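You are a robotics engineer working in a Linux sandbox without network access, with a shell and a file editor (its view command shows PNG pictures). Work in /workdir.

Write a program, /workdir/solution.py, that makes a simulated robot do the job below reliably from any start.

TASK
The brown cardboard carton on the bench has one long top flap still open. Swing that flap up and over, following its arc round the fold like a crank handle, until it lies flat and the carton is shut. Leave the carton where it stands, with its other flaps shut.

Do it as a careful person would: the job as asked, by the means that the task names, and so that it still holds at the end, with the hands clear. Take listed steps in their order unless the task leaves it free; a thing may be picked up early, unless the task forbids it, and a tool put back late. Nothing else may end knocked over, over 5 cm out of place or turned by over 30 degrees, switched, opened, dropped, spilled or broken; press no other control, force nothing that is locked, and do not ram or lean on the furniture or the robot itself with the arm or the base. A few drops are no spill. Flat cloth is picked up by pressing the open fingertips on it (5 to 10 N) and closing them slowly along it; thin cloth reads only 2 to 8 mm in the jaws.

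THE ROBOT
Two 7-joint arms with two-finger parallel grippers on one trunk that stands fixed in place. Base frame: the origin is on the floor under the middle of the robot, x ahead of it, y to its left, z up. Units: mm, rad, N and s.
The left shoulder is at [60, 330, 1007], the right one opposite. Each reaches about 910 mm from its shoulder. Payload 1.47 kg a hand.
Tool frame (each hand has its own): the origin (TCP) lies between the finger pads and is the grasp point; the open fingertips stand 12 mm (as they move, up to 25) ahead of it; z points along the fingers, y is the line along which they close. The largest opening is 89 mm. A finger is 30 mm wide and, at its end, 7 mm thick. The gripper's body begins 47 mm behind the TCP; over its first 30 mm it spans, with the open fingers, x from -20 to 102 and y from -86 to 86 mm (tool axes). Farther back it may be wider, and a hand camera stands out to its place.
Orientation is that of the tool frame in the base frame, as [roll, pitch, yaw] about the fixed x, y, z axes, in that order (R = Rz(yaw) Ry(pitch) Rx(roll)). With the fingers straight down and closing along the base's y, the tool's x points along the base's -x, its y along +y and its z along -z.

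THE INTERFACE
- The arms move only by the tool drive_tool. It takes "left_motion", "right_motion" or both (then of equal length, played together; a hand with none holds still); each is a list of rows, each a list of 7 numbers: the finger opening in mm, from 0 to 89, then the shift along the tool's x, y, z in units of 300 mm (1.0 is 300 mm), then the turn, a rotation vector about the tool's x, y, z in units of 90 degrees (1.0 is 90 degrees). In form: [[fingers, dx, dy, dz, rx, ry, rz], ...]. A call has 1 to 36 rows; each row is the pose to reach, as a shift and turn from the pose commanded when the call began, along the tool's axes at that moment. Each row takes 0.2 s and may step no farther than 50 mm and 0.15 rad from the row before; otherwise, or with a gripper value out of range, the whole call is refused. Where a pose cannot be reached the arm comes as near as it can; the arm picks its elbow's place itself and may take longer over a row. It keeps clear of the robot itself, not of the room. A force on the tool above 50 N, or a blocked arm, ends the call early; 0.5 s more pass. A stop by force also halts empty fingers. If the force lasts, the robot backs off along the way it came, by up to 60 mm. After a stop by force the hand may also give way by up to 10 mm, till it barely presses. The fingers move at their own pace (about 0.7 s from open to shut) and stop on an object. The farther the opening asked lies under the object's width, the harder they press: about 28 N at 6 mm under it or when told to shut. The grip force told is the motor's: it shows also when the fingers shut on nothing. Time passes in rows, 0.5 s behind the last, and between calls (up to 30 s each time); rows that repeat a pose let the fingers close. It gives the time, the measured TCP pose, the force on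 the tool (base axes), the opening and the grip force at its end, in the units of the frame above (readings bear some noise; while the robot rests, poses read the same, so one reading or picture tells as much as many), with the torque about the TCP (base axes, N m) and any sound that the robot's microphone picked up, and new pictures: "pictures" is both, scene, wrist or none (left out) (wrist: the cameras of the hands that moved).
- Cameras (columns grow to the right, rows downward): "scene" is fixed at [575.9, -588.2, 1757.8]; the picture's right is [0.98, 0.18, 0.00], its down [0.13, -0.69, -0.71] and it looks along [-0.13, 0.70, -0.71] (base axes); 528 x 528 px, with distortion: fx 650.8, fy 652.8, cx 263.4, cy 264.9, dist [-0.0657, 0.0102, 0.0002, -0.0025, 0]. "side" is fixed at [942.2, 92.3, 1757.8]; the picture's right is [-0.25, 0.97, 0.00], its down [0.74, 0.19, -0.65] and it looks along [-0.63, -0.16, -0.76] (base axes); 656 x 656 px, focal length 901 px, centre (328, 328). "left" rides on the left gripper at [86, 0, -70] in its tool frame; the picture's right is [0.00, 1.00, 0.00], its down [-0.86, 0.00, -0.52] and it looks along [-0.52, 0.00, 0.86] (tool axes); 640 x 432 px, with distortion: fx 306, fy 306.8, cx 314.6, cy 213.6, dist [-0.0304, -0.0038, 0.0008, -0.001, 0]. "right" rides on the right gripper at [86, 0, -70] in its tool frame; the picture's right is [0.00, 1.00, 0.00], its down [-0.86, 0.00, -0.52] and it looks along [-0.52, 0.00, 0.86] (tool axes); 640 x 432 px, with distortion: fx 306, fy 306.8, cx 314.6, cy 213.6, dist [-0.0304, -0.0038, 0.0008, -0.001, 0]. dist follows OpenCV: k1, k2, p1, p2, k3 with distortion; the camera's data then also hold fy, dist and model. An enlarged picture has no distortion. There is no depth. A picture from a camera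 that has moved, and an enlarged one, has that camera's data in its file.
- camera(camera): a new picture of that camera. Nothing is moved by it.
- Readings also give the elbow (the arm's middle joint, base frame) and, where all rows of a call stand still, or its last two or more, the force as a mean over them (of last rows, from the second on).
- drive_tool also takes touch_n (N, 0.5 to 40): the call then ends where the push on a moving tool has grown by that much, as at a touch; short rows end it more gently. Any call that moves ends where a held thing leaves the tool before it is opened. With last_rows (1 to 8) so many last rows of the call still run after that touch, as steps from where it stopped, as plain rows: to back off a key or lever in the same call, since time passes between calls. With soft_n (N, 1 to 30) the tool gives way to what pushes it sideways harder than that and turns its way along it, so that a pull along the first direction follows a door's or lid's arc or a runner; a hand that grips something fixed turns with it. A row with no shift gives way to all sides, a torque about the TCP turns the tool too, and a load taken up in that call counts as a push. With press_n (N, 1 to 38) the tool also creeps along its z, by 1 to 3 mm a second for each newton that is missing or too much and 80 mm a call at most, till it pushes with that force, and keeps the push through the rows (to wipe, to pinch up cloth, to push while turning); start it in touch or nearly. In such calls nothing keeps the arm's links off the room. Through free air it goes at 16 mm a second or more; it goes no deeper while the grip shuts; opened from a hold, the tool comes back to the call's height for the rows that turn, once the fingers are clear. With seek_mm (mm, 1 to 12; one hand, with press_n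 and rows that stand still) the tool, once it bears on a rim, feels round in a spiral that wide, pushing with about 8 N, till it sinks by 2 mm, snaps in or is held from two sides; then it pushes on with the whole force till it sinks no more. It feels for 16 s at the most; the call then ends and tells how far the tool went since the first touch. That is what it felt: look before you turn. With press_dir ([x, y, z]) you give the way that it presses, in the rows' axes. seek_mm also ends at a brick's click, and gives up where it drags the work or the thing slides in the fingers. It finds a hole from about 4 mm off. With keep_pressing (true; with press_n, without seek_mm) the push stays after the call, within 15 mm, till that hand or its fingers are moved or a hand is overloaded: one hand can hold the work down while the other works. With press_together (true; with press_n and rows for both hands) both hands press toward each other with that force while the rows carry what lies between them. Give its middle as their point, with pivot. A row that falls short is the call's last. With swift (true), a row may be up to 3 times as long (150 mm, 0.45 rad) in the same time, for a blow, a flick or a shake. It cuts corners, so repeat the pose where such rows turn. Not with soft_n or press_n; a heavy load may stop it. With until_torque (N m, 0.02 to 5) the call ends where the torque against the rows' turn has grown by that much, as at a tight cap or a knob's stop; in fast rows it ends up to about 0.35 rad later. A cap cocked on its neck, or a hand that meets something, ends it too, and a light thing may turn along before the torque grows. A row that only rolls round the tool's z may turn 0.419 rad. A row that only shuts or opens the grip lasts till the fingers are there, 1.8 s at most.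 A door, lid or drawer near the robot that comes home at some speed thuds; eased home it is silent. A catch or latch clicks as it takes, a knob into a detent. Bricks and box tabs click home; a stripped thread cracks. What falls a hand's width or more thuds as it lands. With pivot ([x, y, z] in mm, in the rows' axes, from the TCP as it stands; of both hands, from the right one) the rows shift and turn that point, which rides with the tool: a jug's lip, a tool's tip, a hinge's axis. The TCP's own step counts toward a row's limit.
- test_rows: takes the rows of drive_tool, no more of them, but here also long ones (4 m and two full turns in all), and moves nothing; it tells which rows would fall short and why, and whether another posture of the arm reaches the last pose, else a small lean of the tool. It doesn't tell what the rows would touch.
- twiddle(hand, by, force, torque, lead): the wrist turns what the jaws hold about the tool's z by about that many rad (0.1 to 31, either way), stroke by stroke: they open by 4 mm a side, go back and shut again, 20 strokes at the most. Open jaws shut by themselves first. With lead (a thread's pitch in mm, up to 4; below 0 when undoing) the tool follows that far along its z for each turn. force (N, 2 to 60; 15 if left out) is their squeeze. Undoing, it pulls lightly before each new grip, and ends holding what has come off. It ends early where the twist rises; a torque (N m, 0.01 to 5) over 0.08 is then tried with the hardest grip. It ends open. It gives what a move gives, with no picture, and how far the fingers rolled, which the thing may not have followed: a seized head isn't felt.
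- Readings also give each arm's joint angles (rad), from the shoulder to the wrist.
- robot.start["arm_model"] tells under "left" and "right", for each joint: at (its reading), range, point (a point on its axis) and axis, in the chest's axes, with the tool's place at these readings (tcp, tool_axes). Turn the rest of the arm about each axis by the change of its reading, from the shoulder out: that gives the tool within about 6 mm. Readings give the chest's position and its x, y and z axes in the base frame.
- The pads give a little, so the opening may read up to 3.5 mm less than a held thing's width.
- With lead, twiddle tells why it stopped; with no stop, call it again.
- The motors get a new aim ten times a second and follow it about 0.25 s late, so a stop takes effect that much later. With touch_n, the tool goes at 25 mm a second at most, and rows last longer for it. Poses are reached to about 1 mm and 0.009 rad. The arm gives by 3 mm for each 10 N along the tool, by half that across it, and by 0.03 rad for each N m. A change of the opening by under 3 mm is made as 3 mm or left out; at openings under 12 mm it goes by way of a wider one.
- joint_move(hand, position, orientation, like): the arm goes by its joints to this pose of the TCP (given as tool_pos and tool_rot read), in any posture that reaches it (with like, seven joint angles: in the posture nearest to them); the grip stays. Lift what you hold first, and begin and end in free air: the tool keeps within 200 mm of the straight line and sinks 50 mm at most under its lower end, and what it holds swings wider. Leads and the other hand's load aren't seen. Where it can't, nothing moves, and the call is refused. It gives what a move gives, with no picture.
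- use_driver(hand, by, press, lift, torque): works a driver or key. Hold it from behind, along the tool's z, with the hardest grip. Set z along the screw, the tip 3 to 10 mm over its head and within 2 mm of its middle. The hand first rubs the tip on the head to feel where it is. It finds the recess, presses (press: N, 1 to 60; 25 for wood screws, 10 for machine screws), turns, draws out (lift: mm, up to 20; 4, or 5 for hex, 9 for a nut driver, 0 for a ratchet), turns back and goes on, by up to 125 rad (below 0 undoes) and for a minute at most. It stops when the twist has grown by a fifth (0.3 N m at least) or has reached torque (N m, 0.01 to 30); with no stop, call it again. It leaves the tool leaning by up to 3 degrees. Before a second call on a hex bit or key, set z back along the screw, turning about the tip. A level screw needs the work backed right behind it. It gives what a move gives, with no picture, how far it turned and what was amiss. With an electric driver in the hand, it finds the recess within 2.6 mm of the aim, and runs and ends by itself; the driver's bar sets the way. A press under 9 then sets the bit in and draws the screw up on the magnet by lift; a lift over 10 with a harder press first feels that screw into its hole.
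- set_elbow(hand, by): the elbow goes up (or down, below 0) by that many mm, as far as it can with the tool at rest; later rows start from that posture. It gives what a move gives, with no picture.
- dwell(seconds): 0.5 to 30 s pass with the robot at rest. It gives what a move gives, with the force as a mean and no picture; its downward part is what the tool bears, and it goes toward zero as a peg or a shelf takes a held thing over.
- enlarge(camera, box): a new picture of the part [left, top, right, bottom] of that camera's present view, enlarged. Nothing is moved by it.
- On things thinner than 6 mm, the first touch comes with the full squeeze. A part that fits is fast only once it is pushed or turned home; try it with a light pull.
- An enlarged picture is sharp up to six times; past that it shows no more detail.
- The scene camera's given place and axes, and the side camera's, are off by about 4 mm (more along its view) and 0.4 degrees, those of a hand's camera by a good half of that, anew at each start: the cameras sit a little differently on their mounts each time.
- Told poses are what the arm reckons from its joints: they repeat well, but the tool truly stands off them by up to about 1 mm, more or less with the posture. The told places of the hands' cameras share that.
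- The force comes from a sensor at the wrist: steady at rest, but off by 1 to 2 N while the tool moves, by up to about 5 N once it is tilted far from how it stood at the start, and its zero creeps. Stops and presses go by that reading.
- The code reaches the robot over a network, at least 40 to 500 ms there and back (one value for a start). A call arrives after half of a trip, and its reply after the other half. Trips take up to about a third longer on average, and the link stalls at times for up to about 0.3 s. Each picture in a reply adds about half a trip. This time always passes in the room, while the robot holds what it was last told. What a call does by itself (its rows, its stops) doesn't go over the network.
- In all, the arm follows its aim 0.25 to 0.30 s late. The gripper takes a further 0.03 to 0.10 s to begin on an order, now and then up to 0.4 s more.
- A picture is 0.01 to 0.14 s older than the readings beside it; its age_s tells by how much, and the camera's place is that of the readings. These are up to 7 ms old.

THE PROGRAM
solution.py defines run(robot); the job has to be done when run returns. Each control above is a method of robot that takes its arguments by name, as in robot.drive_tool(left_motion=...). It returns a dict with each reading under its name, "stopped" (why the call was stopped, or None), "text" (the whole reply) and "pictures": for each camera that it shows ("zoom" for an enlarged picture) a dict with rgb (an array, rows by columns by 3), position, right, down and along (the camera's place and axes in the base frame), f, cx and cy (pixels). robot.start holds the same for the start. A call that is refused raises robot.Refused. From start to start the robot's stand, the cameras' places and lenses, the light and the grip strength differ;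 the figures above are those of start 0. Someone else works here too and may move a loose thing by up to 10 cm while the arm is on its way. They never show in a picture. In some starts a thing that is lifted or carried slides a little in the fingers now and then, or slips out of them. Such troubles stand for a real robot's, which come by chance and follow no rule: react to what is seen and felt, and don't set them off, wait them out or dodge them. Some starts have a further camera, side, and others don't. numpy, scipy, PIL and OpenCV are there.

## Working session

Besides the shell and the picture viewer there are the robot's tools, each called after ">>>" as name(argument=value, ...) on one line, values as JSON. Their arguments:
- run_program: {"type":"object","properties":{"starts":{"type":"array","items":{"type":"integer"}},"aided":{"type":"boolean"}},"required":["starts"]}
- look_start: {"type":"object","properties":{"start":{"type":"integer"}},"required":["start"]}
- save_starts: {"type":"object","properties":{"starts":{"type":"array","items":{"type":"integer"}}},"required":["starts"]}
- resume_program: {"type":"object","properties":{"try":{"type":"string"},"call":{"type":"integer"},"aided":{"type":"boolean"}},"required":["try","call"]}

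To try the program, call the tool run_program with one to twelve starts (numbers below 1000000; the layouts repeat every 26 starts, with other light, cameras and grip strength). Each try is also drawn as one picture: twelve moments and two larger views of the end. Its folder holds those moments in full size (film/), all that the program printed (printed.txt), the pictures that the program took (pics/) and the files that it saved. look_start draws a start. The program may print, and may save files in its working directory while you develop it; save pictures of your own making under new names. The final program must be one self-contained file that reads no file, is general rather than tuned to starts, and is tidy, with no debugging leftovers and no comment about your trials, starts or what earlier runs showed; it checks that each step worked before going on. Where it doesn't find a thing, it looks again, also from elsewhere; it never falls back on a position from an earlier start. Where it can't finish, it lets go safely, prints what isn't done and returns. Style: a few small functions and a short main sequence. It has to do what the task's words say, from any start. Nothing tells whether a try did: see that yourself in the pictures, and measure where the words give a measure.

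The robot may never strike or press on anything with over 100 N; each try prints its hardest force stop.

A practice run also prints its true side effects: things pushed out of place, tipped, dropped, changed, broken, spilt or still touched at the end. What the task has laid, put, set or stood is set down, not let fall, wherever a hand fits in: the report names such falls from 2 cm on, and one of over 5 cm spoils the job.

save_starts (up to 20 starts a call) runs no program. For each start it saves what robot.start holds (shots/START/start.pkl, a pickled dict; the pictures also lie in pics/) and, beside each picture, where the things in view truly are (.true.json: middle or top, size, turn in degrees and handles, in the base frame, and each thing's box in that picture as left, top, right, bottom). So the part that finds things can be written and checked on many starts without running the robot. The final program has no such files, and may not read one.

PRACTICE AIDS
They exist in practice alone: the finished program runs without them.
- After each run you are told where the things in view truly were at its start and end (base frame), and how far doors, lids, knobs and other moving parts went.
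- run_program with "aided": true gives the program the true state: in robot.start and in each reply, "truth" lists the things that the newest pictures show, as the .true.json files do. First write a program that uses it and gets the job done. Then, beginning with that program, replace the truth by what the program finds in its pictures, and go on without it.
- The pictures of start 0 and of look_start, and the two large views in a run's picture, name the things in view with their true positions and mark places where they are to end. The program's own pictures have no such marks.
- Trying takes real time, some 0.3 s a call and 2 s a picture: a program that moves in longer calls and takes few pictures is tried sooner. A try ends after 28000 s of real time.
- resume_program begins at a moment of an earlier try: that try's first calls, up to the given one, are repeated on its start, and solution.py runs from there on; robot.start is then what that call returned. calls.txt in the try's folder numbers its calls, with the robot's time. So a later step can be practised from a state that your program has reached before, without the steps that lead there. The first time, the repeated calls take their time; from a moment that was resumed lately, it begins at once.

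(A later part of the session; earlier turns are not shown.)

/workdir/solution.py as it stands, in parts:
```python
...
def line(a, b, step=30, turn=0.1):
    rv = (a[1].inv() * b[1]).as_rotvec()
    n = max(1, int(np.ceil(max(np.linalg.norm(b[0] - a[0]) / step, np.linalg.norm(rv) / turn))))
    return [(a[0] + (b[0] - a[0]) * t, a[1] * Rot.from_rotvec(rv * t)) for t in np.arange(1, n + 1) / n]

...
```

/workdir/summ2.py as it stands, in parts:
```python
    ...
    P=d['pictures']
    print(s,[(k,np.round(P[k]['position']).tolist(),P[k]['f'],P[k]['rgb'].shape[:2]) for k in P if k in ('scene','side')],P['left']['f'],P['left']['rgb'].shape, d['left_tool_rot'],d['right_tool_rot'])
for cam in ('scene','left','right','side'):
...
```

View /workdir/pics/m1.png

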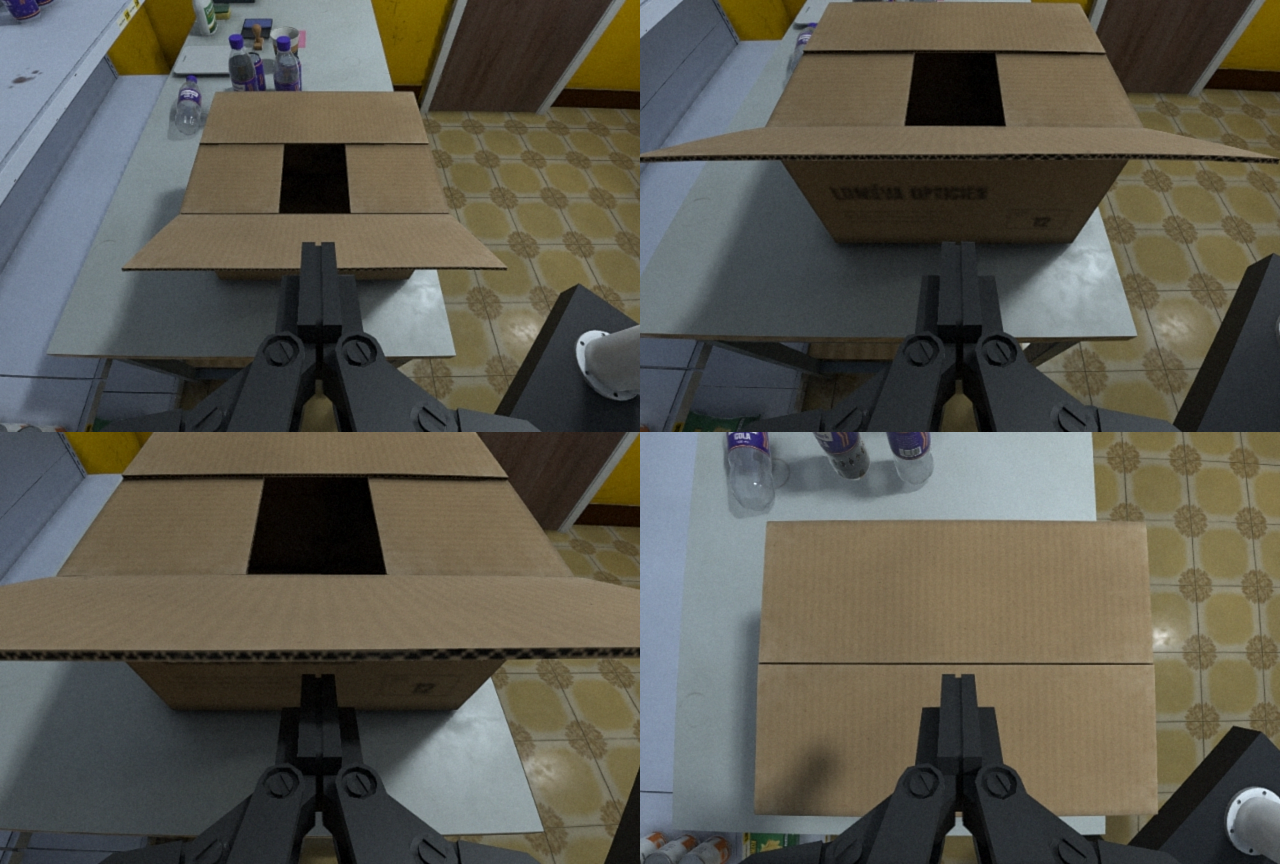

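View /workdir/pics/all_left.png

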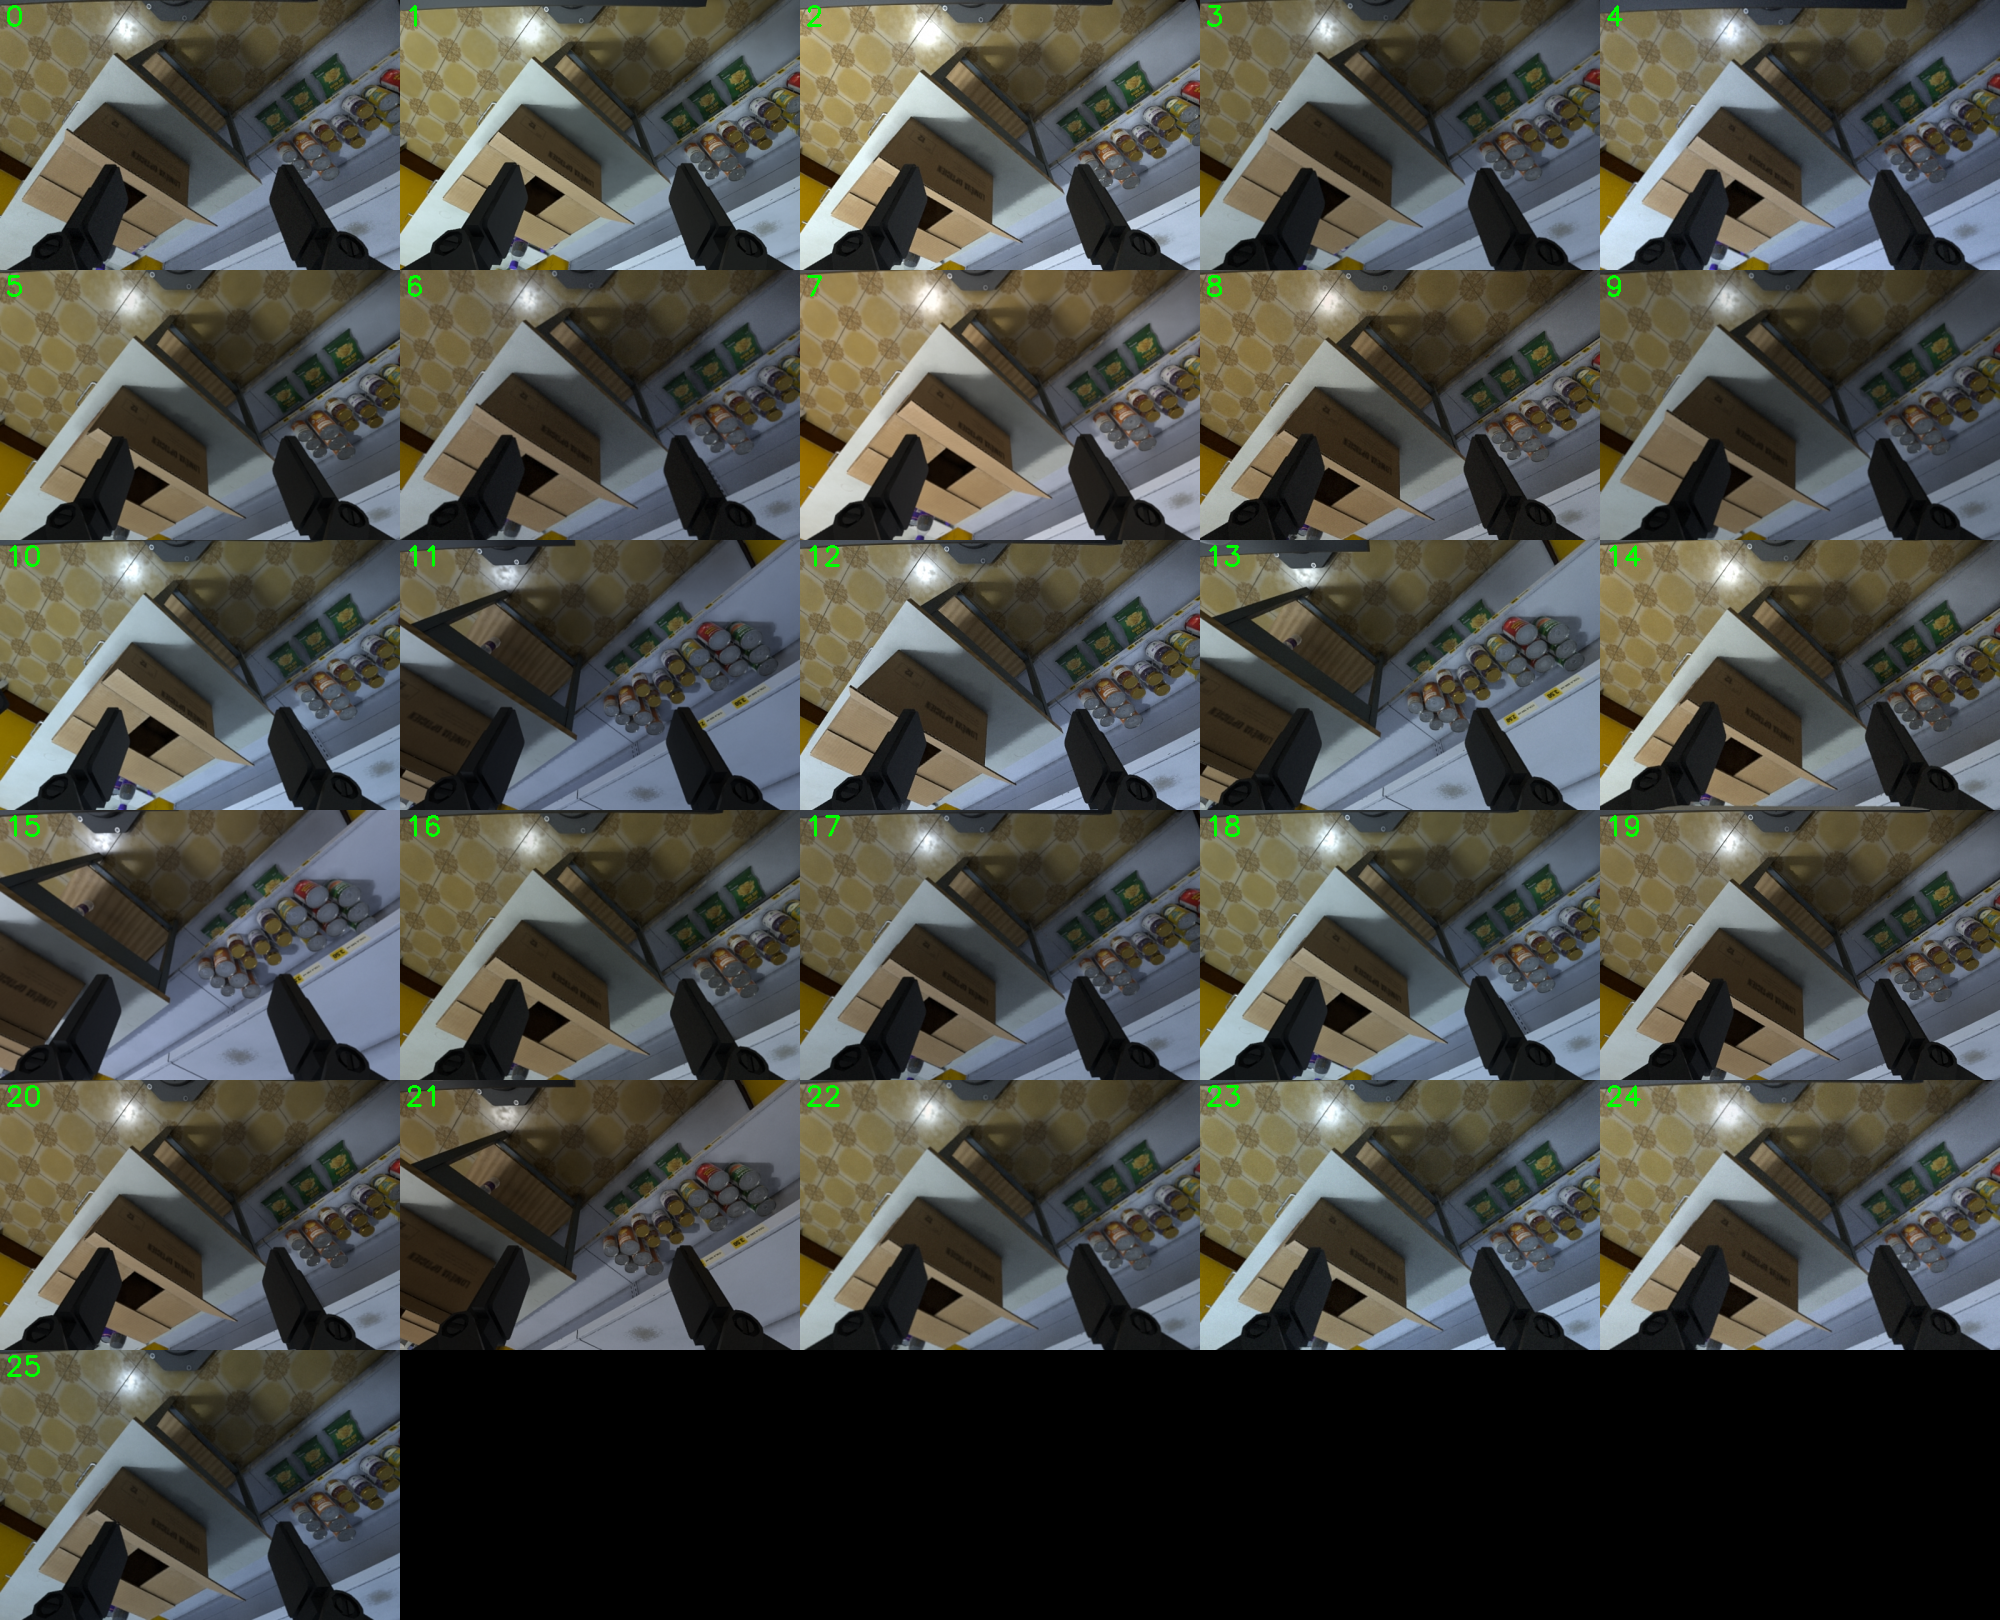

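```bash
cd /workdir; mkdir -p dev; cp solution.py dev/aided_v1.py; cat > dev/lsd.py <<'E'
import pickle,numpy as np,cv2
def segs(rgb):
    lsd=cv2.createLineSegmentDetector()
    im=cv2.GaussianBlur(rgb.astype(np.float32),(0,0),0.8)
    lg=np.log(im+10)
    out=[]
    for ch in (lg.mean(2)*110-250, (lg[...,0]-lg[...,2])*110+100):
        l=lsd.detect(np.clip(ch,0,255).astype(np.uint8))[0]
        l=l.reshape(-1,4)
        out.append(l[np.hypot(l[:,2]-l[:,0],l[:,3]-l[:,1])>16])
    return out
rows=[]
for s in (6,16,2):
    P=pickle.load(open(f'shots/{s}/start.pkl','rb'))['pictures']
    ims=[]
    for c in ('scene','right','left'):
        rgb=P[c]['rgb']; im=rgb[:,:,::-1].copy()
        for l,col in list(zip(segs(rgb),((0,255,0),(255,0,255))))[::-1]:
            for a in l: cv2.line(im,(int(a[0]),int(a[1])),(int(a[2]),int(a[3])),col,1)
        ims.append(np.pad(im,((0,528-im.shape[0]),(0,0),(0,0))))
    rows.append(np.hstack(ims))
cv2.imwrite('pics/lsd.png',np.vstack(rows))
E
python3 dev/lsd.py
```

```text
(no output)
```

View /workdir/pics/lsd.png

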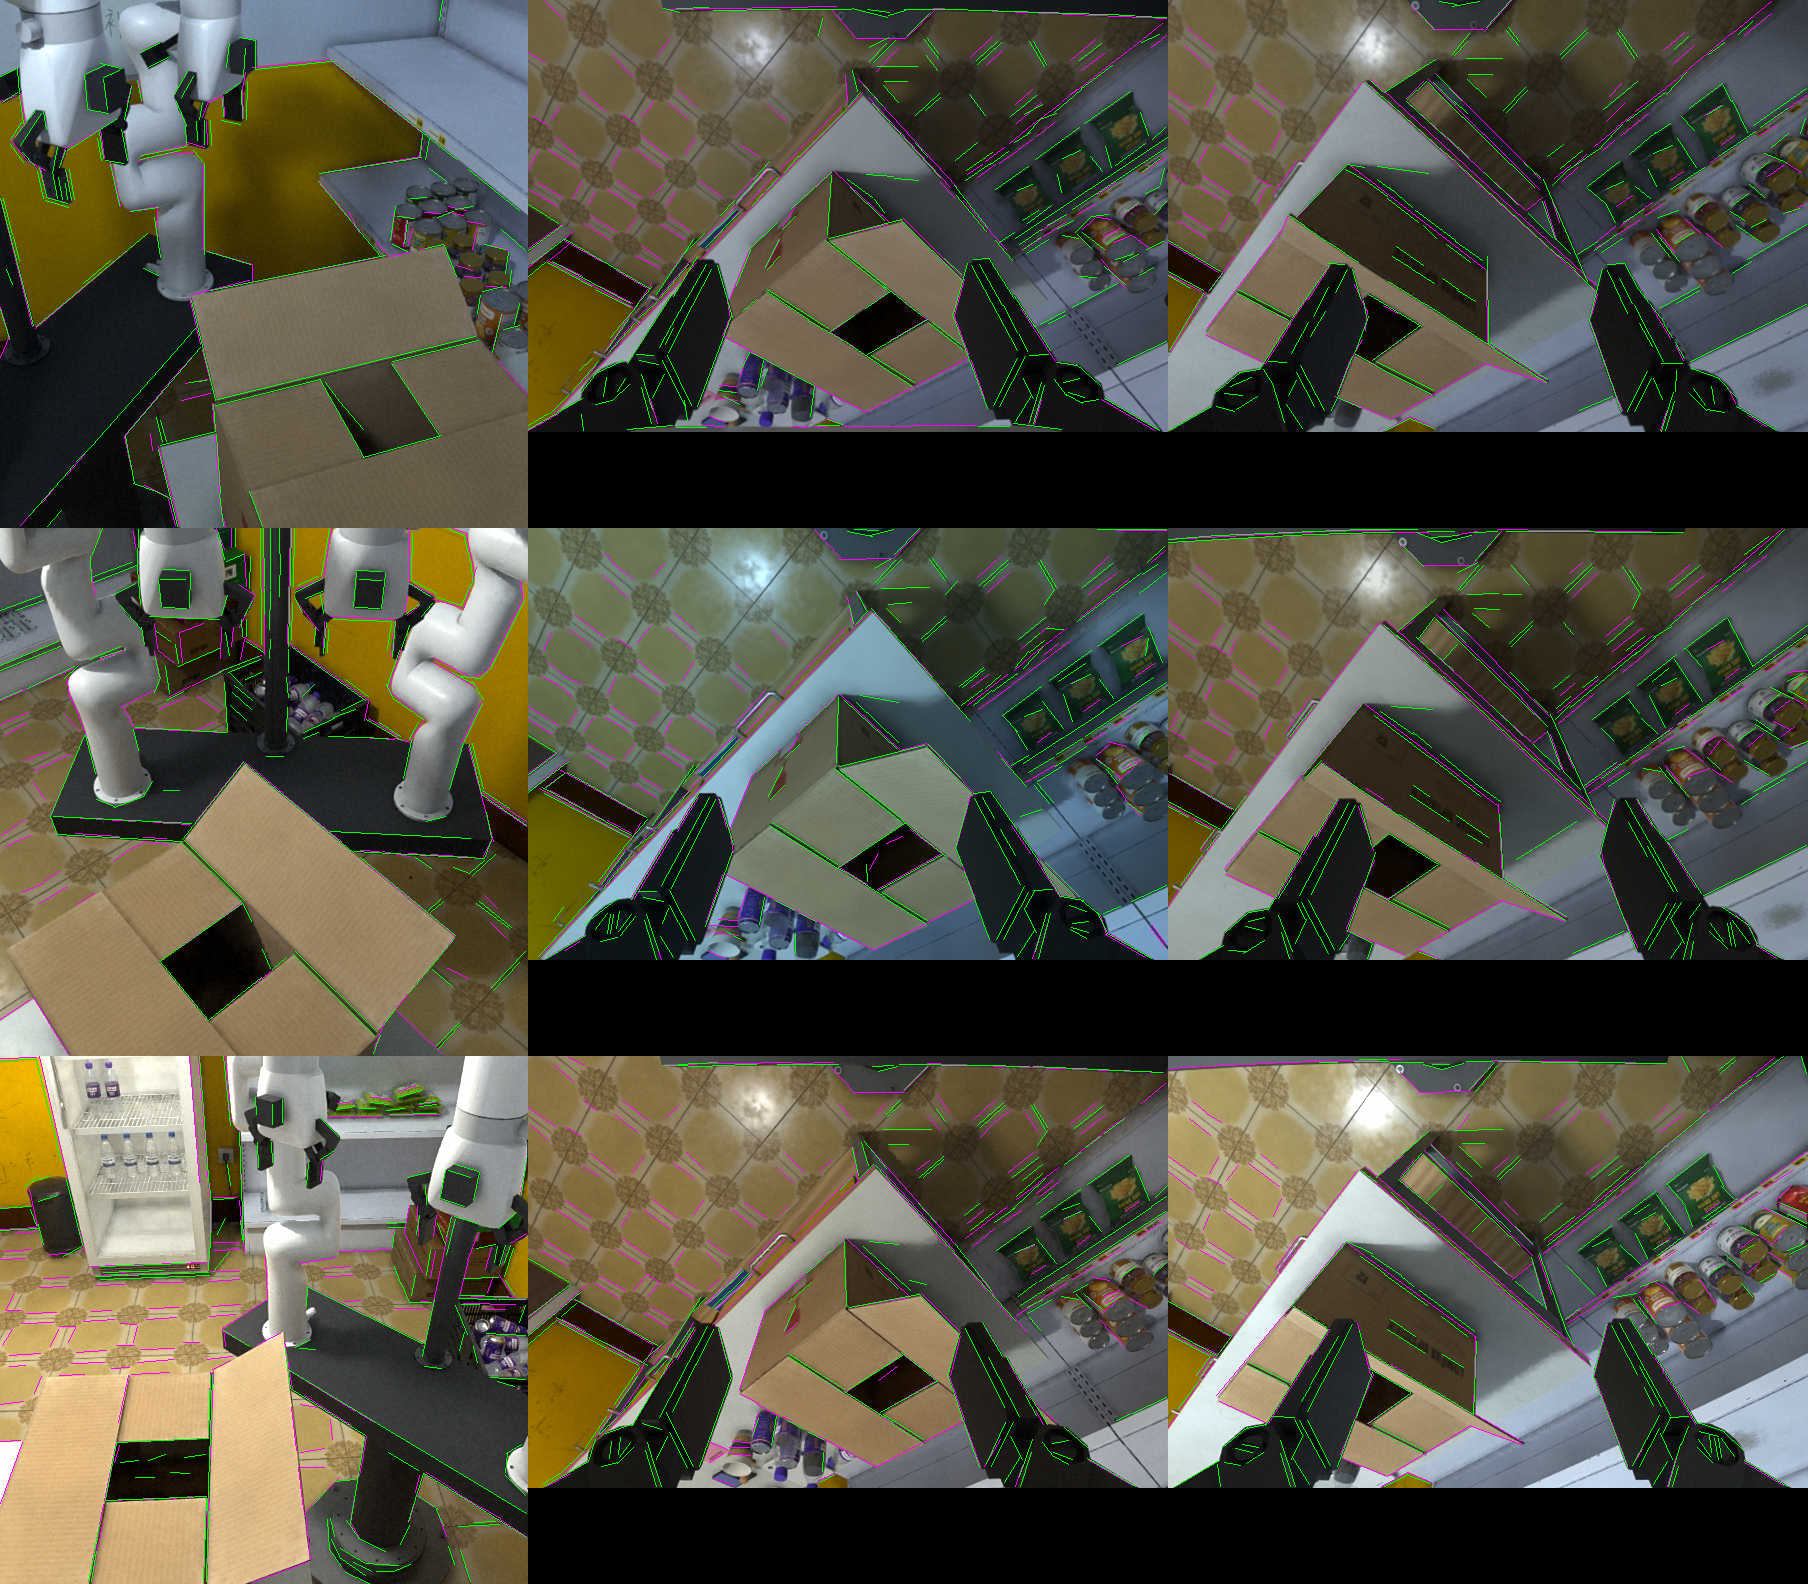

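```bash
cd /workdir; cat > dev/see.py <<'E'
from collections import namedtuple

import cv2
import numpy as np

UP = np.array([0.0, 0.0, 1.0])
Carton = namedtuple("Carton", "x y z yaw angle length width")
USUAL_SIZE = (380.0, 275.0)
CARD = 5.0
DIRECTIONS = 24


class View:
    """A picture reduced to its straight lines."""

    def __init__(self, picture):
        self.origin = np.array(picture["position"], float)
        self.axes = np.array([picture["right"], picture["down"], picture["along"]], float)
        self.focal = np.array([picture["f"], picture.get("fy", picture["f"])], float)
        self.centre = np.array([picture["cx"], picture["cy"]], float)
        lens = np.array([[self.focal[0], 0, self.centre[0]], [0, self.focal[1], self.centre[1]], [0, 0, 1]])
        rgb = cv2.undistort(np.ascontiguousarray(picture["rgb"]), lens, np.array(picture.get("dist", [0] * 5), float))
        self.lines = straight_lines(rgb)
        self.gaps = gap_maps(self.lines, rgb.shape[:2])

    def rays(self, pixels):
        flat = (pixels - self.centre) / self.focal
        return flat @ self.axes[:2] + self.axes[2]

    def support(self, edges, slack, samples=8):
        """For each edge, the share of it that lies within slack mm of a line running the same way."""
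        ends = (edges - self.origin) @ self.axes.T
        share = ((np.arange(samples) + 0.5) / samples)[:, None]
        points = ends[..., :1, :] * (1 - share) + ends[..., 1:, :] * share
        depth = np.maximum(points[..., 2], 1.0)
        pixels = points[..., :2] / depth[..., None] * self.focal + self.centre
        way = direction_index(pixels[..., -1:, :] - pixels[..., :1, :])
        col, row = np.moveaxis(np.rint(pixels).astype(int), -1, 0)
        rows, cols = self.gaps.shape[1:]
        seen = (col >= 0) & (col < cols) & (row >= 0) & (row < rows) & (depth > 30)
        gap = self.gaps[way, row * seen, col * seen] * depth / self.focal[0]
        return (seen * np.clip(1 - (gap / slack) ** 2, 0, 1)).mean(-1)


def straight_lines(rgb):
    level = 110 * np.log(cv2.GaussianBlur(rgb.astype(np.float32), (0, 0), 0.8) + 10)
    lines = [np.zeros((0, 2, 2))]
    for channel in (level.mean(2) - 250, level[..., 0] - level[..., 2] + 100):
        found = cv2.createLineSegmentDetector().detect(channel.clip(0, 255).astype(np.uint8))[0]
        if found is not None:
            lines.append(found.reshape(-1, 2, 2))
    lines = np.concatenate(lines)
    return lines[np.linalg.norm(lines[:, 1] - lines[:, 0], axis=1) > 16]


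def direction_index(step):
    return np.rint(np.arctan2(step[..., 1], step[..., 0]) * DIRECTIONS / np.pi).astype(int) % DIRECTIONS


def gap_maps(lines, shape):
    """For each direction, every pixel's distance to the nearest line running about that way."""
    blank = np.ones((DIRECTIONS, *shape), np.uint8)
    for (a, b), way in zip(np.rint(lines).astype(int).tolist(), direction_index(lines[:, 1] - lines[:, 0])):
        for near in (way - 1, way, way + 1):
            cv2.line(blank[near % DIRECTIONS], a, b, 0)
    return np.array([cv2.distanceTransform(b, cv2.DIST_L2, 5).clip(0, 999) for b in blank])


def own_edges(angle, length, width):
    """Edges in the carton's own axes (inward, along the fold, up): top's five, the gap's two, the flap's three."""
    zero = 0 * angle
    end, half = length / 2 + zero, width / 2 + zero
    gap, tip_in, tip_up = end - half, -half * np.cos(angle), half * np.sin(angle)
    top = zero + CARD / 2
    edges = [[(u, -end, top), (u, end, top)] for u in (zero, half, 2 * half)]
    edges += [[(zero, s, top), (2 * half, s, top)] for s in (-end, end)]
    edges += [[(zero, s, -top), (half, s, -top)] for s in (-gap, gap)]
    edges += [[(zero, s, zero), (tip_in, s, tip_up)] for s in (-end, end)]
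    edges += [[(tip_in, -end, tip_up), (tip_in, end, tip_up)]]
    return np.moveaxis(np.array(edges), (0, 1, 2), (-3, -2, -1))


TOP, GAP, FLAP = slice(0, 5), slice(5, 7), slice(7, 10)


def edges_of(cartons):
    x, y, z, yaw, angle, length, width = np.asarray(cartons, float).T[..., None, None]
    u, s, w = np.moveaxis(own_edges(*np.asarray(cartons, float).T[4:]), -1, 0)
    return np.stack([x + u * np.cos(yaw) - s * np.sin(yaw), y + u * np.sin(yaw) + s * np.cos(yaw), z + w], -1)


def score(views, cartons, slack, part=slice(None)):
    edges = edges_of(cartons)[..., part, :, :]
    return sum(view.support(edges, slack).mean(-1) for view in views)


def guesses(views, heights):
    """Cartons that have one of their level edges on a line of a picture."""
    own = own_edges(0.0, *USUAL_SIZE)[:GAP.stop] @ [1, 1j, 0]
    own = np.concatenate([own, own[:, ::-1]])
    found = []
    for view in views:
        rays = view.rays(np.concatenate([view.lines, view.lines[:, ::-1]]))
        rays = rays[(rays[..., 2] < -0.1).all(1)]
        for z in heights:
            ends = (view.origin + rays * (z - view.origin[2]) / rays[..., 2:]) @ [1, 1j, 0]
            ratio = (ends[:, 1:] - ends[:, :1]) / (own[:, 1] - own[:, 0])
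            fold = ends[:, :1] - own[:, 0] * ratio / abs(ratio)
            fits = (abs(ratio) > 0.6) & (abs(ratio) < 1.1) & (abs(fold - 550) < 500)
            found += [(p.real, p.imag, z, yaw, 0, *USUAL_SIZE) for p, yaw in zip(fold[fits], np.angle(ratio[fits]))]
    return np.array(found).reshape(-1, 7)


def with_best_angle(views, carton, slack):
    tries = np.tile(carton, (171, 1))
    tries[:, 4] = np.radians(np.arange(171))
    return tries[score(views, tries, slack, FLAP).argmax()]


def refine(views, carton, spread, rounds=24):
    random = np.random.default_rng(0)
    for scale in np.geomspace(1, 0.08, rounds):
        tries = carton + random.normal(size=(160, 7)) * spread * scale
        carton = tries[np.argsort(score(views, tries, 6 + 12 * scale))[-12:]].mean(0)
    return carton


def find_carton(views, heights=np.arange(800, 1200, 12), debug=False):
    tries = guesses(views, heights)
    if not len(tries):
        return None
    n = len(tries)
    marks = np.concatenate([score(views, part, 14, slice(0, GAP.stop)) for part in np.array_split(tries, len(tries) // 4000 + 1)])
    tries = tries[np.argsort(-marks)[:400]]
    _, first = np.unique(np.rint(tries[:, :4] / [50, 50, 50, 0.4]), axis=0, return_index=True)
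    tries = np.array([with_best_angle(views, t, 14) for t in tries[np.sort(first)[:30]]])
    tries = tries[np.argsort(-score(views, tries, 14))[:4]]
    tries = np.array([refine(views, t, np.array([8, 8, 8, 0.03, 0.06, 6, 6])) for t in tries])
    marks = score(views, tries, 8)
    best = tries[marks.argmax()]
    if debug: return Carton(*best), n, marks, tries
    return Carton(*best)
E
cat > dev/t_see.py <<'E'
import sys,pickle,json,time,numpy as np,cv2
sys.path.insert(0,'dev')
from see import *
cams=sys.argv[1].split(',')
starts=range(26) if len(sys.argv)<3 else eval(sys.argv[2])
np.set_printoptions(precision=2,suppress=True,linewidth=200)
for s in starts:
    P=pickle.load(open(f'shots/{s}/start.pkl','rb'))['pictures']
    t=[t for t in json.load(open(f'shots/{s}/pics/000_right.true.json'))['things'] if 'front' in t['name']][0]
    t0=time.time()
    V=[View(P[c]) for c in cams if c in P]
    t1=time.time()
    c,n,marks,tries=find_carton(V,debug=True)
    far=[m for m,k in zip(marks,tries) if np.linalg.norm(k[:3]-c[:3])>30]
    print(s,np.array(c[:3])-t['pivot'],'yaw %.1f ang %.1f L %.0f W %.0f'%(np.degrees(c.yaw)+45,np.degrees(c.angle)-34.7,c.length,c.width),n,np.array([score([v],c,8) for v in V]),'%.2f'%marks.max(),np.array(far),'%.1f %.1f s'%(t1-t0,time.time()-t1))
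E
python3 dev/t_see.py scene,right,left,side; python3 dev/t_see.py scene,right,left
```

```text
0 [-4.64  1.79  0.65] yaw -0.3 ang 0.4 L 370 W 274 38819 [0.54 0.61 0.65 0.58] 2.38 [1.78] 0.5 1.4 s
1 [-3.76 -2.91 -0.59] yaw 0.2 ang 0.4 L 371 W 274 44533 [0.49 0.68 0.65 0.58] 2.40 [] 0.5 1.3 s
2 [-3.94 -0.01 -3.79] yaw 0.1 ang 0.5 L 371 W 275 47004 [0.5  0.63 0.68 0.69] 2.50 [1.96 1.97] 0.4 1.4 s
3 [-1.3  -4.38 -5.5 ] yaw -0.2 ang 145.1 L 374 W 275 43298 [0.65 0.73 0.66 0.74] 2.77 [] 0.4 1.3 s
4 [-2.42 -0.98  2.18] yaw 0.1 ang -0.2 L 368 W 273 44973 [0.61 0.71 0.7  0.8 ] 2.82 [] 0.4 1.3 s
5 [-3.35  0.38 -6.35] yaw 0.9 ang 0.2 L 373 W 276 46402 [0.47 0.51 0.69 0.55] 2.21 [1.62 1.83] 0.5 1.3 s
6 [-0.1  -0.82 -5.99] yaw -0.3 ang 1.8 L 374 W 277 46669 [0.58 0.68 0.62 0.85] 2.73 [2.33] 0.4 1.3 s
7 [-5.22  0.78 -5.07] yaw -0.2 ang 2.7 L 376 W 280 46151 [0.6  0.63 0.77 0.58] 2.58 [] 0.4 1.3 s
8 [-0.38 -1.71 -7.07] yaw 0.0 ang 1.0 L 376 W 278 42476 [0.54 0.7  0.63 0.53] 2.41 [1.71] 0.4 1.2 s
9 [-1.53 -0.6  -3.11] yaw 0.3 ang 1.3 L 371 W 275 41730 [0.54 0.68 0.62 0.65] 2.48 [1.92] 0.5 1.2 s
10 [-1.    0.72 -3.55] yaw 0.2 ang 0.6 L 372 W 275 46184 [0.56 0.73 0.74 0.67] 2.70 [2.02] 0.4 1.3 s
11 [4.34 1.42 0.2 ] yaw -0.4 ang -0.6 L 373 W 276 43550 [0.73 0.73 0.13 0.78] 2.37 [1.76] 0.4 1.2 s
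12 [ 1.61 -4.4  -6.04] yaw -0.1 ang 144.6 L 377 W 278 43824 [0.52 0.72 0.69 0.8 ] 2.72 [2.18] 0.4 1.3 s
13 [-2.06 -2.36 -2.52] yaw 0.4 ang 1.4 L 375 W 277 40278 [0.57 0.68 0.07 0.66] 1.97 [] 0.4 1.2 s
14 [-2.64 -3.12 -4.53] yaw 0.3 ang 0.5 L 372 W 275 45303 [0.68 0.6  0.66 0.74] 2.67 [2.01 2.02] 0.3 1.3 s
15 [-2.08 -5.03  3.35] yaw 0.3 ang 0.1 L 371 W 274 38848 [0.72 0.73 0.09 0.71] 2.25 [1.98 1.93] 0.4 1.1 s
16 [-1.4   0.31 -0.34] yaw 0.4 ang 1.2 L 370 W 276 47466 [0.49 0.63 0.74 0.51] 2.37 [] 0.3 1.3 s
17 [ 0.83  2.48 -6.8 ] yaw -0.1 ang 1.4 L 377 W 281 44377 [0.64 0.57 0.58 0.6 ] 2.40 [1.85] 0.4 1.3 s
18 [-5.43  1.35 -5.96] yaw 0.2 ang 2.1 L 373 W 278 43379 [0.59 0.72 0.77 0.61] 2.69 [] 0.4 1.2 s
19 [-1.66 -2.3  -5.2 ] yaw 0.5 ang 1.4 L 375 W 276 48595 [0.76 0.51 0.64 0.6 ] 2.52 [2.   1.99] 0.3 1.1 s
20 [ 3.57 -2.74 -2.34] yaw -0.1 ang 1.0 L 372 W 275 46514 [0.68 0.64 0.61 0.77] 2.70 [1.95] 0.3 1.0 s
21 [-0.26  1.94 -0.87] yaw -0.1 ang 0.7 L 374 W 276 47821 [0.69 0.78 0.07 0.7 ] 2.23 [1.68 1.73] 0.4 1.3 s
22 [-0.36  0.03 -3.16] yaw 0.4 ang 0.4 L 376 W 277 43812 [0.44 0.75 0.58 0.58] 2.34 [1.63] 0.4 1.3 s
23 [-3.85 -4.36  1.15] yaw 0.5 ang -0.9 L 368 W 269 41027 [0.65 0.67 0.63 0.53] 2.47 [1.88 1.78] 0.4 1.2 s
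24 [-0.18 -1.63 -3.32] yaw 0.3 ang 1.8 L 374 W 279 41054 [0.53 0.59 0.58 0.57] 2.27 [1.56] 0.4 1.2 s
25 [-1.94 -2.78 -0.14] yaw -0.4 ang 1.0 L 370 W 274 42350 [0.71 0.5  0.65 0.43] 2.30 [2.13 2.14] 0.4 1.3 s
0 [-6.89  3.    2.22] yaw -0.5 ang 0.4 L 369 W 274 31637 [0.56 0.6  0.67] 1.83 [1.39] 0.3 0.9 s
1 [-4.44 -0.63 -1.84] yaw -0.4 ang 0.5 L 369 W 274 36882 [0.42 0.69 0.77] 1.88 [] 0.3 0.9 s
2 [-6.87  0.47 -1.66] yaw -0.2 ang 0.8 L 368 W 274 38156 [0.55 0.63 0.69] 1.87 [1.49 1.52] 0.2 0.9 s
3 [-1.57 -5.52 -2.79] yaw -0.4 ang 0.4 L 370 W 273 35575 [0.72 0.68 0.71] 2.10 [1.87] 0.3 0.9 s
4 [-2.21 -2.13  2.43] yaw 0.0 ang -0.4 L 367 W 273 34261 [0.62 0.72 0.69] 2.03 [] 0.3 0.8 s
5 [-2.28  3.12 -5.5 ] yaw -0.1 ang 1.1 L 370 W 276 37508 [0.53 0.53 0.67] 1.73 [1.3  1.31] 0.2 0.9 s
6 [-1.73 -0.58 -4.62] yaw -0.7 ang 1.6 L 372 W 276 36598 [0.59 0.69 0.63] 1.92 [1.67] 0.2 0.9 s
7 [-4.41 -0.51 -5.8 ] yaw -0.2 ang 2.5 L 376 W 281 36873 [0.58 0.66 0.78] 2.02 [] 0.2 0.9 s
8 [ 1.86 -2.84 -8.36] yaw -0.1 ang 0.6 L 378 W 279 33267 [0.6  0.69 0.64] 1.93 [1.35] 0.2 0.9 s
9 [-0.26  2.82 -6.13] yaw -0.0 ang 2.0 L 373 W 278 34173 [0.58 0.71 0.62] 1.91 [] 0.2 0.9 s
10 [-1.12  2.34 -3.56] yaw 0.0 ang 0.8 L 372 W 276 34441 [0.58 0.72 0.74] 2.05 [] 0.2 0.9 s
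11 [ 5.41  0.79 -0.48] yaw -0.4 ang -0.8 L 374 W 278 30663 [0.74 0.74 0.14] 1.61 [1.25 1.16] 0.2 0.8 s
12 [ 0.03 -3.82 -3.81] yaw -0.1 ang 1.3 L 375 W 278 33663 [0.63 0.68 0.6 ] 1.91 [] 0.2 0.8 s
13 [-1.03 -1.96 -3.63] yaw 0.4 ang -0.2 L 377 W 277 28060 [0.58 0.7  0.04] 1.32 [0.99] 0.2 0.8 s
14 [-2.24 -1.65 -5.88] yaw 0.3 ang 0.9 L 374 W 277 37067 [0.71 0.61 0.65] 1.97 [1.5 1.5] 0.2 0.9 s
15 [-4.28 -5.43  3.42] yaw 0.7 ang 1.2 L 370 W 275 29363 [0.76 0.73 0.08] 1.57 [1.37] 0.2 0.7 s
16 [-3.26 -1.18 -0.34] yaw 0.6 ang 0.9 L 369 W 274 35897 [0.55 0.69 0.69] 1.93 [1.41] 0.2 0.9 s
17 [ 4.03 -0.11 -6.37] yaw -0.1 ang -0.1 L 378 W 283 37508 [0.54 0.66 0.6 ] 1.81 [1.53] 0.2 0.9 s
18 [-7.26  1.77 -4.11] yaw 0.0 ang 2.1 L 372 W 277 34626 [0.61 0.72 0.77] 2.10 [] 0.3 0.9 s
19 [-4.81 -1.51 -4.58] yaw 0.5 ang 2.1 L 373 W 275 40563 [0.84 0.55 0.59] 1.98 [1.55 1.54] 0.2 1.0 s
20 [ 3.14 -4.09 -1.18] yaw -0.6 ang 0.6 L 373 W 276 38704 [0.63 0.65 0.69] 1.96 [1.49] 0.3 0.9 s
21 [-0.05  2.17 -1.43] yaw 0.1 ang 0.9 L 375 W 277 33388 [0.7  0.78 0.07] 1.55 [1.13 1.01 0.88] 0.2 0.8 s
22 [ 2.37  3.32 -5.27] yaw -0.7 ang 0.6 L 373 W 278 34718 [0.59 0.76 0.47] 1.82 [1.31] 0.2 0.8 s
23 [-5.6  -4.54  1.74] yaw 0.5 ang -0.6 L 367 W 269 32751 [0.69 0.65 0.63] 1.97 [1.55] 0.2 0.8 s
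24 [-2.13 -1.31 -1.86] yaw 0.7 ang 3.3 L 372 W 278 30203 [0.56 0.62 0.55] 1.72 [1.26] 0.2 0.8 s
25 [-3.02 -0.44 -0.5 ] yaw -0.7 ang 1.3 L 370 W 275 34982 [0.73 0.53 0.65] 1.91 [1.53] 0.2 0.9 s
```

```bash
cd /workdir; python3 - <<'E'
s=open('dev/see.py').read()
s=s.replace("(171, 1)","(141, 1)").replace("np.arange(171)","np.arange(141)")
s=s.replace("top = zero + CARD / 2","top = zero").replace("-top","top - CARD")
open('dev/see.py','w').write(s)
E
python3 dev/t_see.py scene,right,left
cat > dev/move.py <<'E'
from scipy.spatial.transform import Rotation
Pose = namedtuple("Pose", "point turn")
TIP_AHEAD, TIP_HALF = 23.0, 15.0
PUSH_RADIUS = 100.0

def hand_turn(carton, pitch):
    return Rotation.from_euler("xyz", [np.pi, pitch - np.pi / 2, carton.yaw])

def on_flap(carton, angle, gap=0.0):
    inward = np.array([np.cos(carton.yaw), np.sin(carton.yaw), 0])
    radial = -np.cos(angle) * inward + np.sin(angle) * UP
    outer = -np.sin(angle) * inward - np.cos(angle) * UP
    turn = hand_turn(carton, np.interp(angle, *np.radians([[0, 30, 180], [0, 30, 50]])))
    across, _, ahead = turn.as_matrix().T
    stand_off = CARD / 2 + TIP_HALF * abs(across @ outer) + gap
    return Pose(np.array(carton[:3]) + PUSH_RADIUS * radial + stand_off * outer - TIP_AHEAD * ahead, turn)

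def over_flap(carton):
    inward = np.array([np.cos(carton.yaw), np.sin(carton.yaw), 0])
    return Pose(np.array(carton[:3]) - 200 * inward + 240 * UP, hand_turn(carton, np.radians(30)))

def drawn_back(pose, by=100.0):
    return Pose(pose.point - pose.turn.apply([0, 0, by]), pose.turn)

def straight(a, b, step=25.0):
    turn = (a.turn.inv() * b.turn).as_rotvec()
    count = int(max(np.linalg.norm(b.point - a.point) / step, np.linalg.norm(turn) / 0.09)) + 1
    return [Pose(a.point + (b.point - a.point) * t, a.turn * Rotation.from_rotvec(turn * t)) for t in np.arange(1, count + 1) / count]

def arc(carton, first, last):
    return [on_flap(carton, a) for a in np.linspace(first, last, int(abs(last - first) / 0.045) + 2)]

class Arm:
    def __init__(self, robot, side):
        self.robot, self.side, self.reading = robot, side, robot.start

    @property
    def pose(self):
        return Pose(np.array(self.reading[self.side + "_tool_pos"], float), Rotation.from_euler("xyz", self.reading[self.side + "_tool_rot"]))

    def rows(self, poses):
        here, back = self.pose.point, self.pose.turn.inv()
        return {self.side + "_motion": [np.r_[0, back.apply(p.point - here) / 300, (back * p.turn).as_rotvec() / (np.pi / 2)].tolist() for p in poses]}

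    def follow(self, poses, **guard):
        for i in range(0, len(poses), 36):
            self.reading = r = self.robot.drive_tool(**self.rows(poses[i:i + 36]), **guard)
            h = self.side
            print(r["clock"], h, r["stopped"], r[h + "_tool_pos"], np.round(poses[:i + 36][-1].point, 1), r[h + "_force"], r[h + "_joint angles"], r.get("heard"))
            if self.reading["stopped"]:
                return False
        return np.linalg.norm(self.pose.point - poses[-1].point) < 8

    def go(self, pose, step=25.0, **guard):
        return self.follow(straight(self.pose, pose, step), **guard)
E
cat dev/see.py dev/move.py > solution.py; cat >> solution.py <<'E'

def run(robot):
    import pickle
    log = []
    def snap(tag):
        P = {}
        for c in robot.start["pictures"]:
            r = robot.camera(camera=c)
            P.update(r["pictures"])
            if c == "left": truth = r["truth"]
        t = [t for t in truth if "front flap" in t["name"]]
        print("SNAP", tag, t and (t[0]["now"], t[0]["pivot"]))
        log.append((tag, P, t))
        return [View(p) for p in P.values()]
    c = find_carton([View(p) for p in robot.start["pictures"].values()])
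    print(c)
    arm, other = Arm(robot, "left"), Arm(robot, "right")
    other.go(Pose(other.pose.point * [1, 0, 1] + [0, -260, 0], other.pose.turn))
    arm.go(over_flap(c))
    c = find_carton(snap("look"))
    print(c)
    ready = on_flap(c, c.angle, 25)
    arm.go(drawn_back(ready), touch_n=15)
    snap("pre")
    arm.go(ready, touch_n=15)
    arm.follow(straight(arm.pose, on_flap(c, c.angle), 5) + arc(c, c.angle, np.radians(100)), touch_n=15)
    snap("mid")
    last = 100
    for a in (150, 168, 173, 176):
        if last > 100: arm.go(on_flap(c, np.radians(last - 8)))
        arm.follow(arc(c, np.radians(last - 8 * (last > 100)), np.radians(a)), touch_n=15)
        arm.go(drawn_back(arm.pose)); arm.go(over_flap(c))
        snap(f"ajar{a}")
        last = a
    arm.go(on_flap(c, np.pi, 14))
    arm.go(on_flap(c, np.pi, -12), step=0.75, touch_n=4)
    print("height error", arm.pose.point - on_flap(c, np.pi).point)
    arm.go(drawn_back(arm.pose)); arm.go(over_flap(c))
    snap("shut")
    pickle.dump(log, open("log.pkl", "wb"))
E
```

```text
0 [-6.7   2.82  4.28] yaw -0.4 ang -0.4 L 370 W 274 31637 [0.56 0.61 0.67] 1.83 [] 0.3 0.9 s
1 [-4.   -1.24  0.34] yaw -0.3 ang -0.3 L 369 W 274 36882 [0.43 0.69 0.76] 1.88 [] 0.3 0.9 s
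2 [-6.86  0.05  0.3 ] yaw -0.0 ang -0.3 L 368 W 274 38156 [0.56 0.62 0.69] 1.88 [1.53] 0.3 0.9 s
3 [-1.55 -5.42 -0.81] yaw -0.2 ang -0.2 L 370 W 273 35575 [0.72 0.69 0.71] 2.12 [] 0.2 0.8 s
4 [-1.8  -2.21  4.27] yaw 0.0 ang -1.1 L 367 W 272 34261 [0.62 0.71 0.7 ] 2.04 [] 0.3 0.8 s
5 [-2.33  3.01 -3.18] yaw -0.1 ang 0.1 L 371 W 275 37508 [0.54 0.53 0.67] 1.74 [1.3] 0.2 0.9 s
6 [-0.97 -0.33 -2.34] yaw -1.1 ang -0.1 L 373 W 275 36598 [0.59 0.68 0.67] 1.95 [1.68 1.68] 0.2 0.9 s
7 [-3.52 -1.6  -3.75] yaw -0.1 ang 1.4 L 376 W 281 36873 [0.58 0.67 0.8 ] 2.04 [] 0.2 0.8 s
8 [ 1.94 -2.98 -5.85] yaw -0.1 ang -0.1 L 378 W 279 33267 [0.6  0.71 0.66] 1.96 [1.34] 0.2 0.8 s
9 [-0.37  2.58 -3.71] yaw 0.1 ang 1.0 L 373 W 277 34173 [0.58 0.71 0.63] 1.92 [] 0.2 0.8 s
10 [-1.36  2.35 -1.43] yaw 0.1 ang 0.4 L 372 W 276 34441 [0.59 0.72 0.75] 2.06 [] 0.2 0.8 s
11 [5.46 0.61 1.38] yaw -0.4 ang -1.6 L 374 W 278 30663 [0.73 0.74 0.13] 1.60 [1.14] 0.2 0.7 s
12 [-0.07 -3.98 -1.04] yaw 0.0 ang 0.0 L 374 W 277 33663 [0.63 0.69 0.61] 1.94 [] 0.2 0.8 s
13 [-0.88 -1.89 -2.16] yaw 0.5 ang 0.6 L 376 W 278 28060 [0.59 0.7  0.05] 1.34 [0.99] 0.2 0.7 s
14 [-2.18 -1.7  -3.27] yaw 0.2 ang -0.0 L 374 W 277 37067 [0.71 0.61 0.66] 1.98 [1.5] 0.2 0.9 s
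15 [-4.45 -5.33  5.82] yaw 0.7 ang 0.7 L 370 W 275 29363 [0.76 0.75 0.08] 1.59 [1.36] 0.2 0.7 s
16 [-3.   -0.93  1.55] yaw 0.4 ang 0.5 L 370 W 274 35897 [0.56 0.7  0.69] 1.95 [1.42] 0.2 0.8 s
17 [ 2.65  2.65 -4.48] yaw -0.3 ang 0.3 L 378 W 282 37508 [0.64 0.61 0.55] 1.80 [1.55] 0.2 0.9 s
18 [-7.05  1.41 -1.81] yaw 0.1 ang 1.3 L 371 W 276 34626 [0.62 0.72 0.78] 2.11 [] 0.2 0.8 s
19 [-4.97 -1.55 -1.97] yaw 0.5 ang 1.1 L 372 W 275 40563 [0.85 0.54 0.6 ] 2.00 [1.56 1.55] 0.2 0.9 s
20 [ 3.59 -3.66  0.8 ] yaw -0.7 ang -0.2 L 374 W 277 38704 [0.64 0.64 0.68] 1.97 [1.5] 0.2 0.8 s
21 [0.43 2.29 0.72] yaw -0.0 ang -0.0 L 375 W 276 33388 [0.7  0.78 0.07] 1.54 [1.16 1.01 1.06] 0.2 0.8 s
22 [ 2.72  2.99 -3.02] yaw -0.5 ang -0.2 L 373 W 278 34718 [0.59 0.77 0.47] 1.83 [1.3] 0.2 0.8 s
23 [-5.22 -4.72  3.64] yaw 0.4 ang -1.3 L 367 W 269 32751 [0.69 0.67 0.63] 1.98 [1.57] 0.2 0.7 s
24 [-0.71 -1.54 -0.73] yaw 0.5 ang 2.2 L 373 W 279 30203 [0.56 0.62 0.56] 1.74 [1.26] 0.2 0.6 s
25 [-3.1  -0.62  1.42] yaw -0.5 ang 0.4 L 370 W 274 34982 [0.73 0.53 0.65] 1.91 [1.52] 0.2 0.7 s
```

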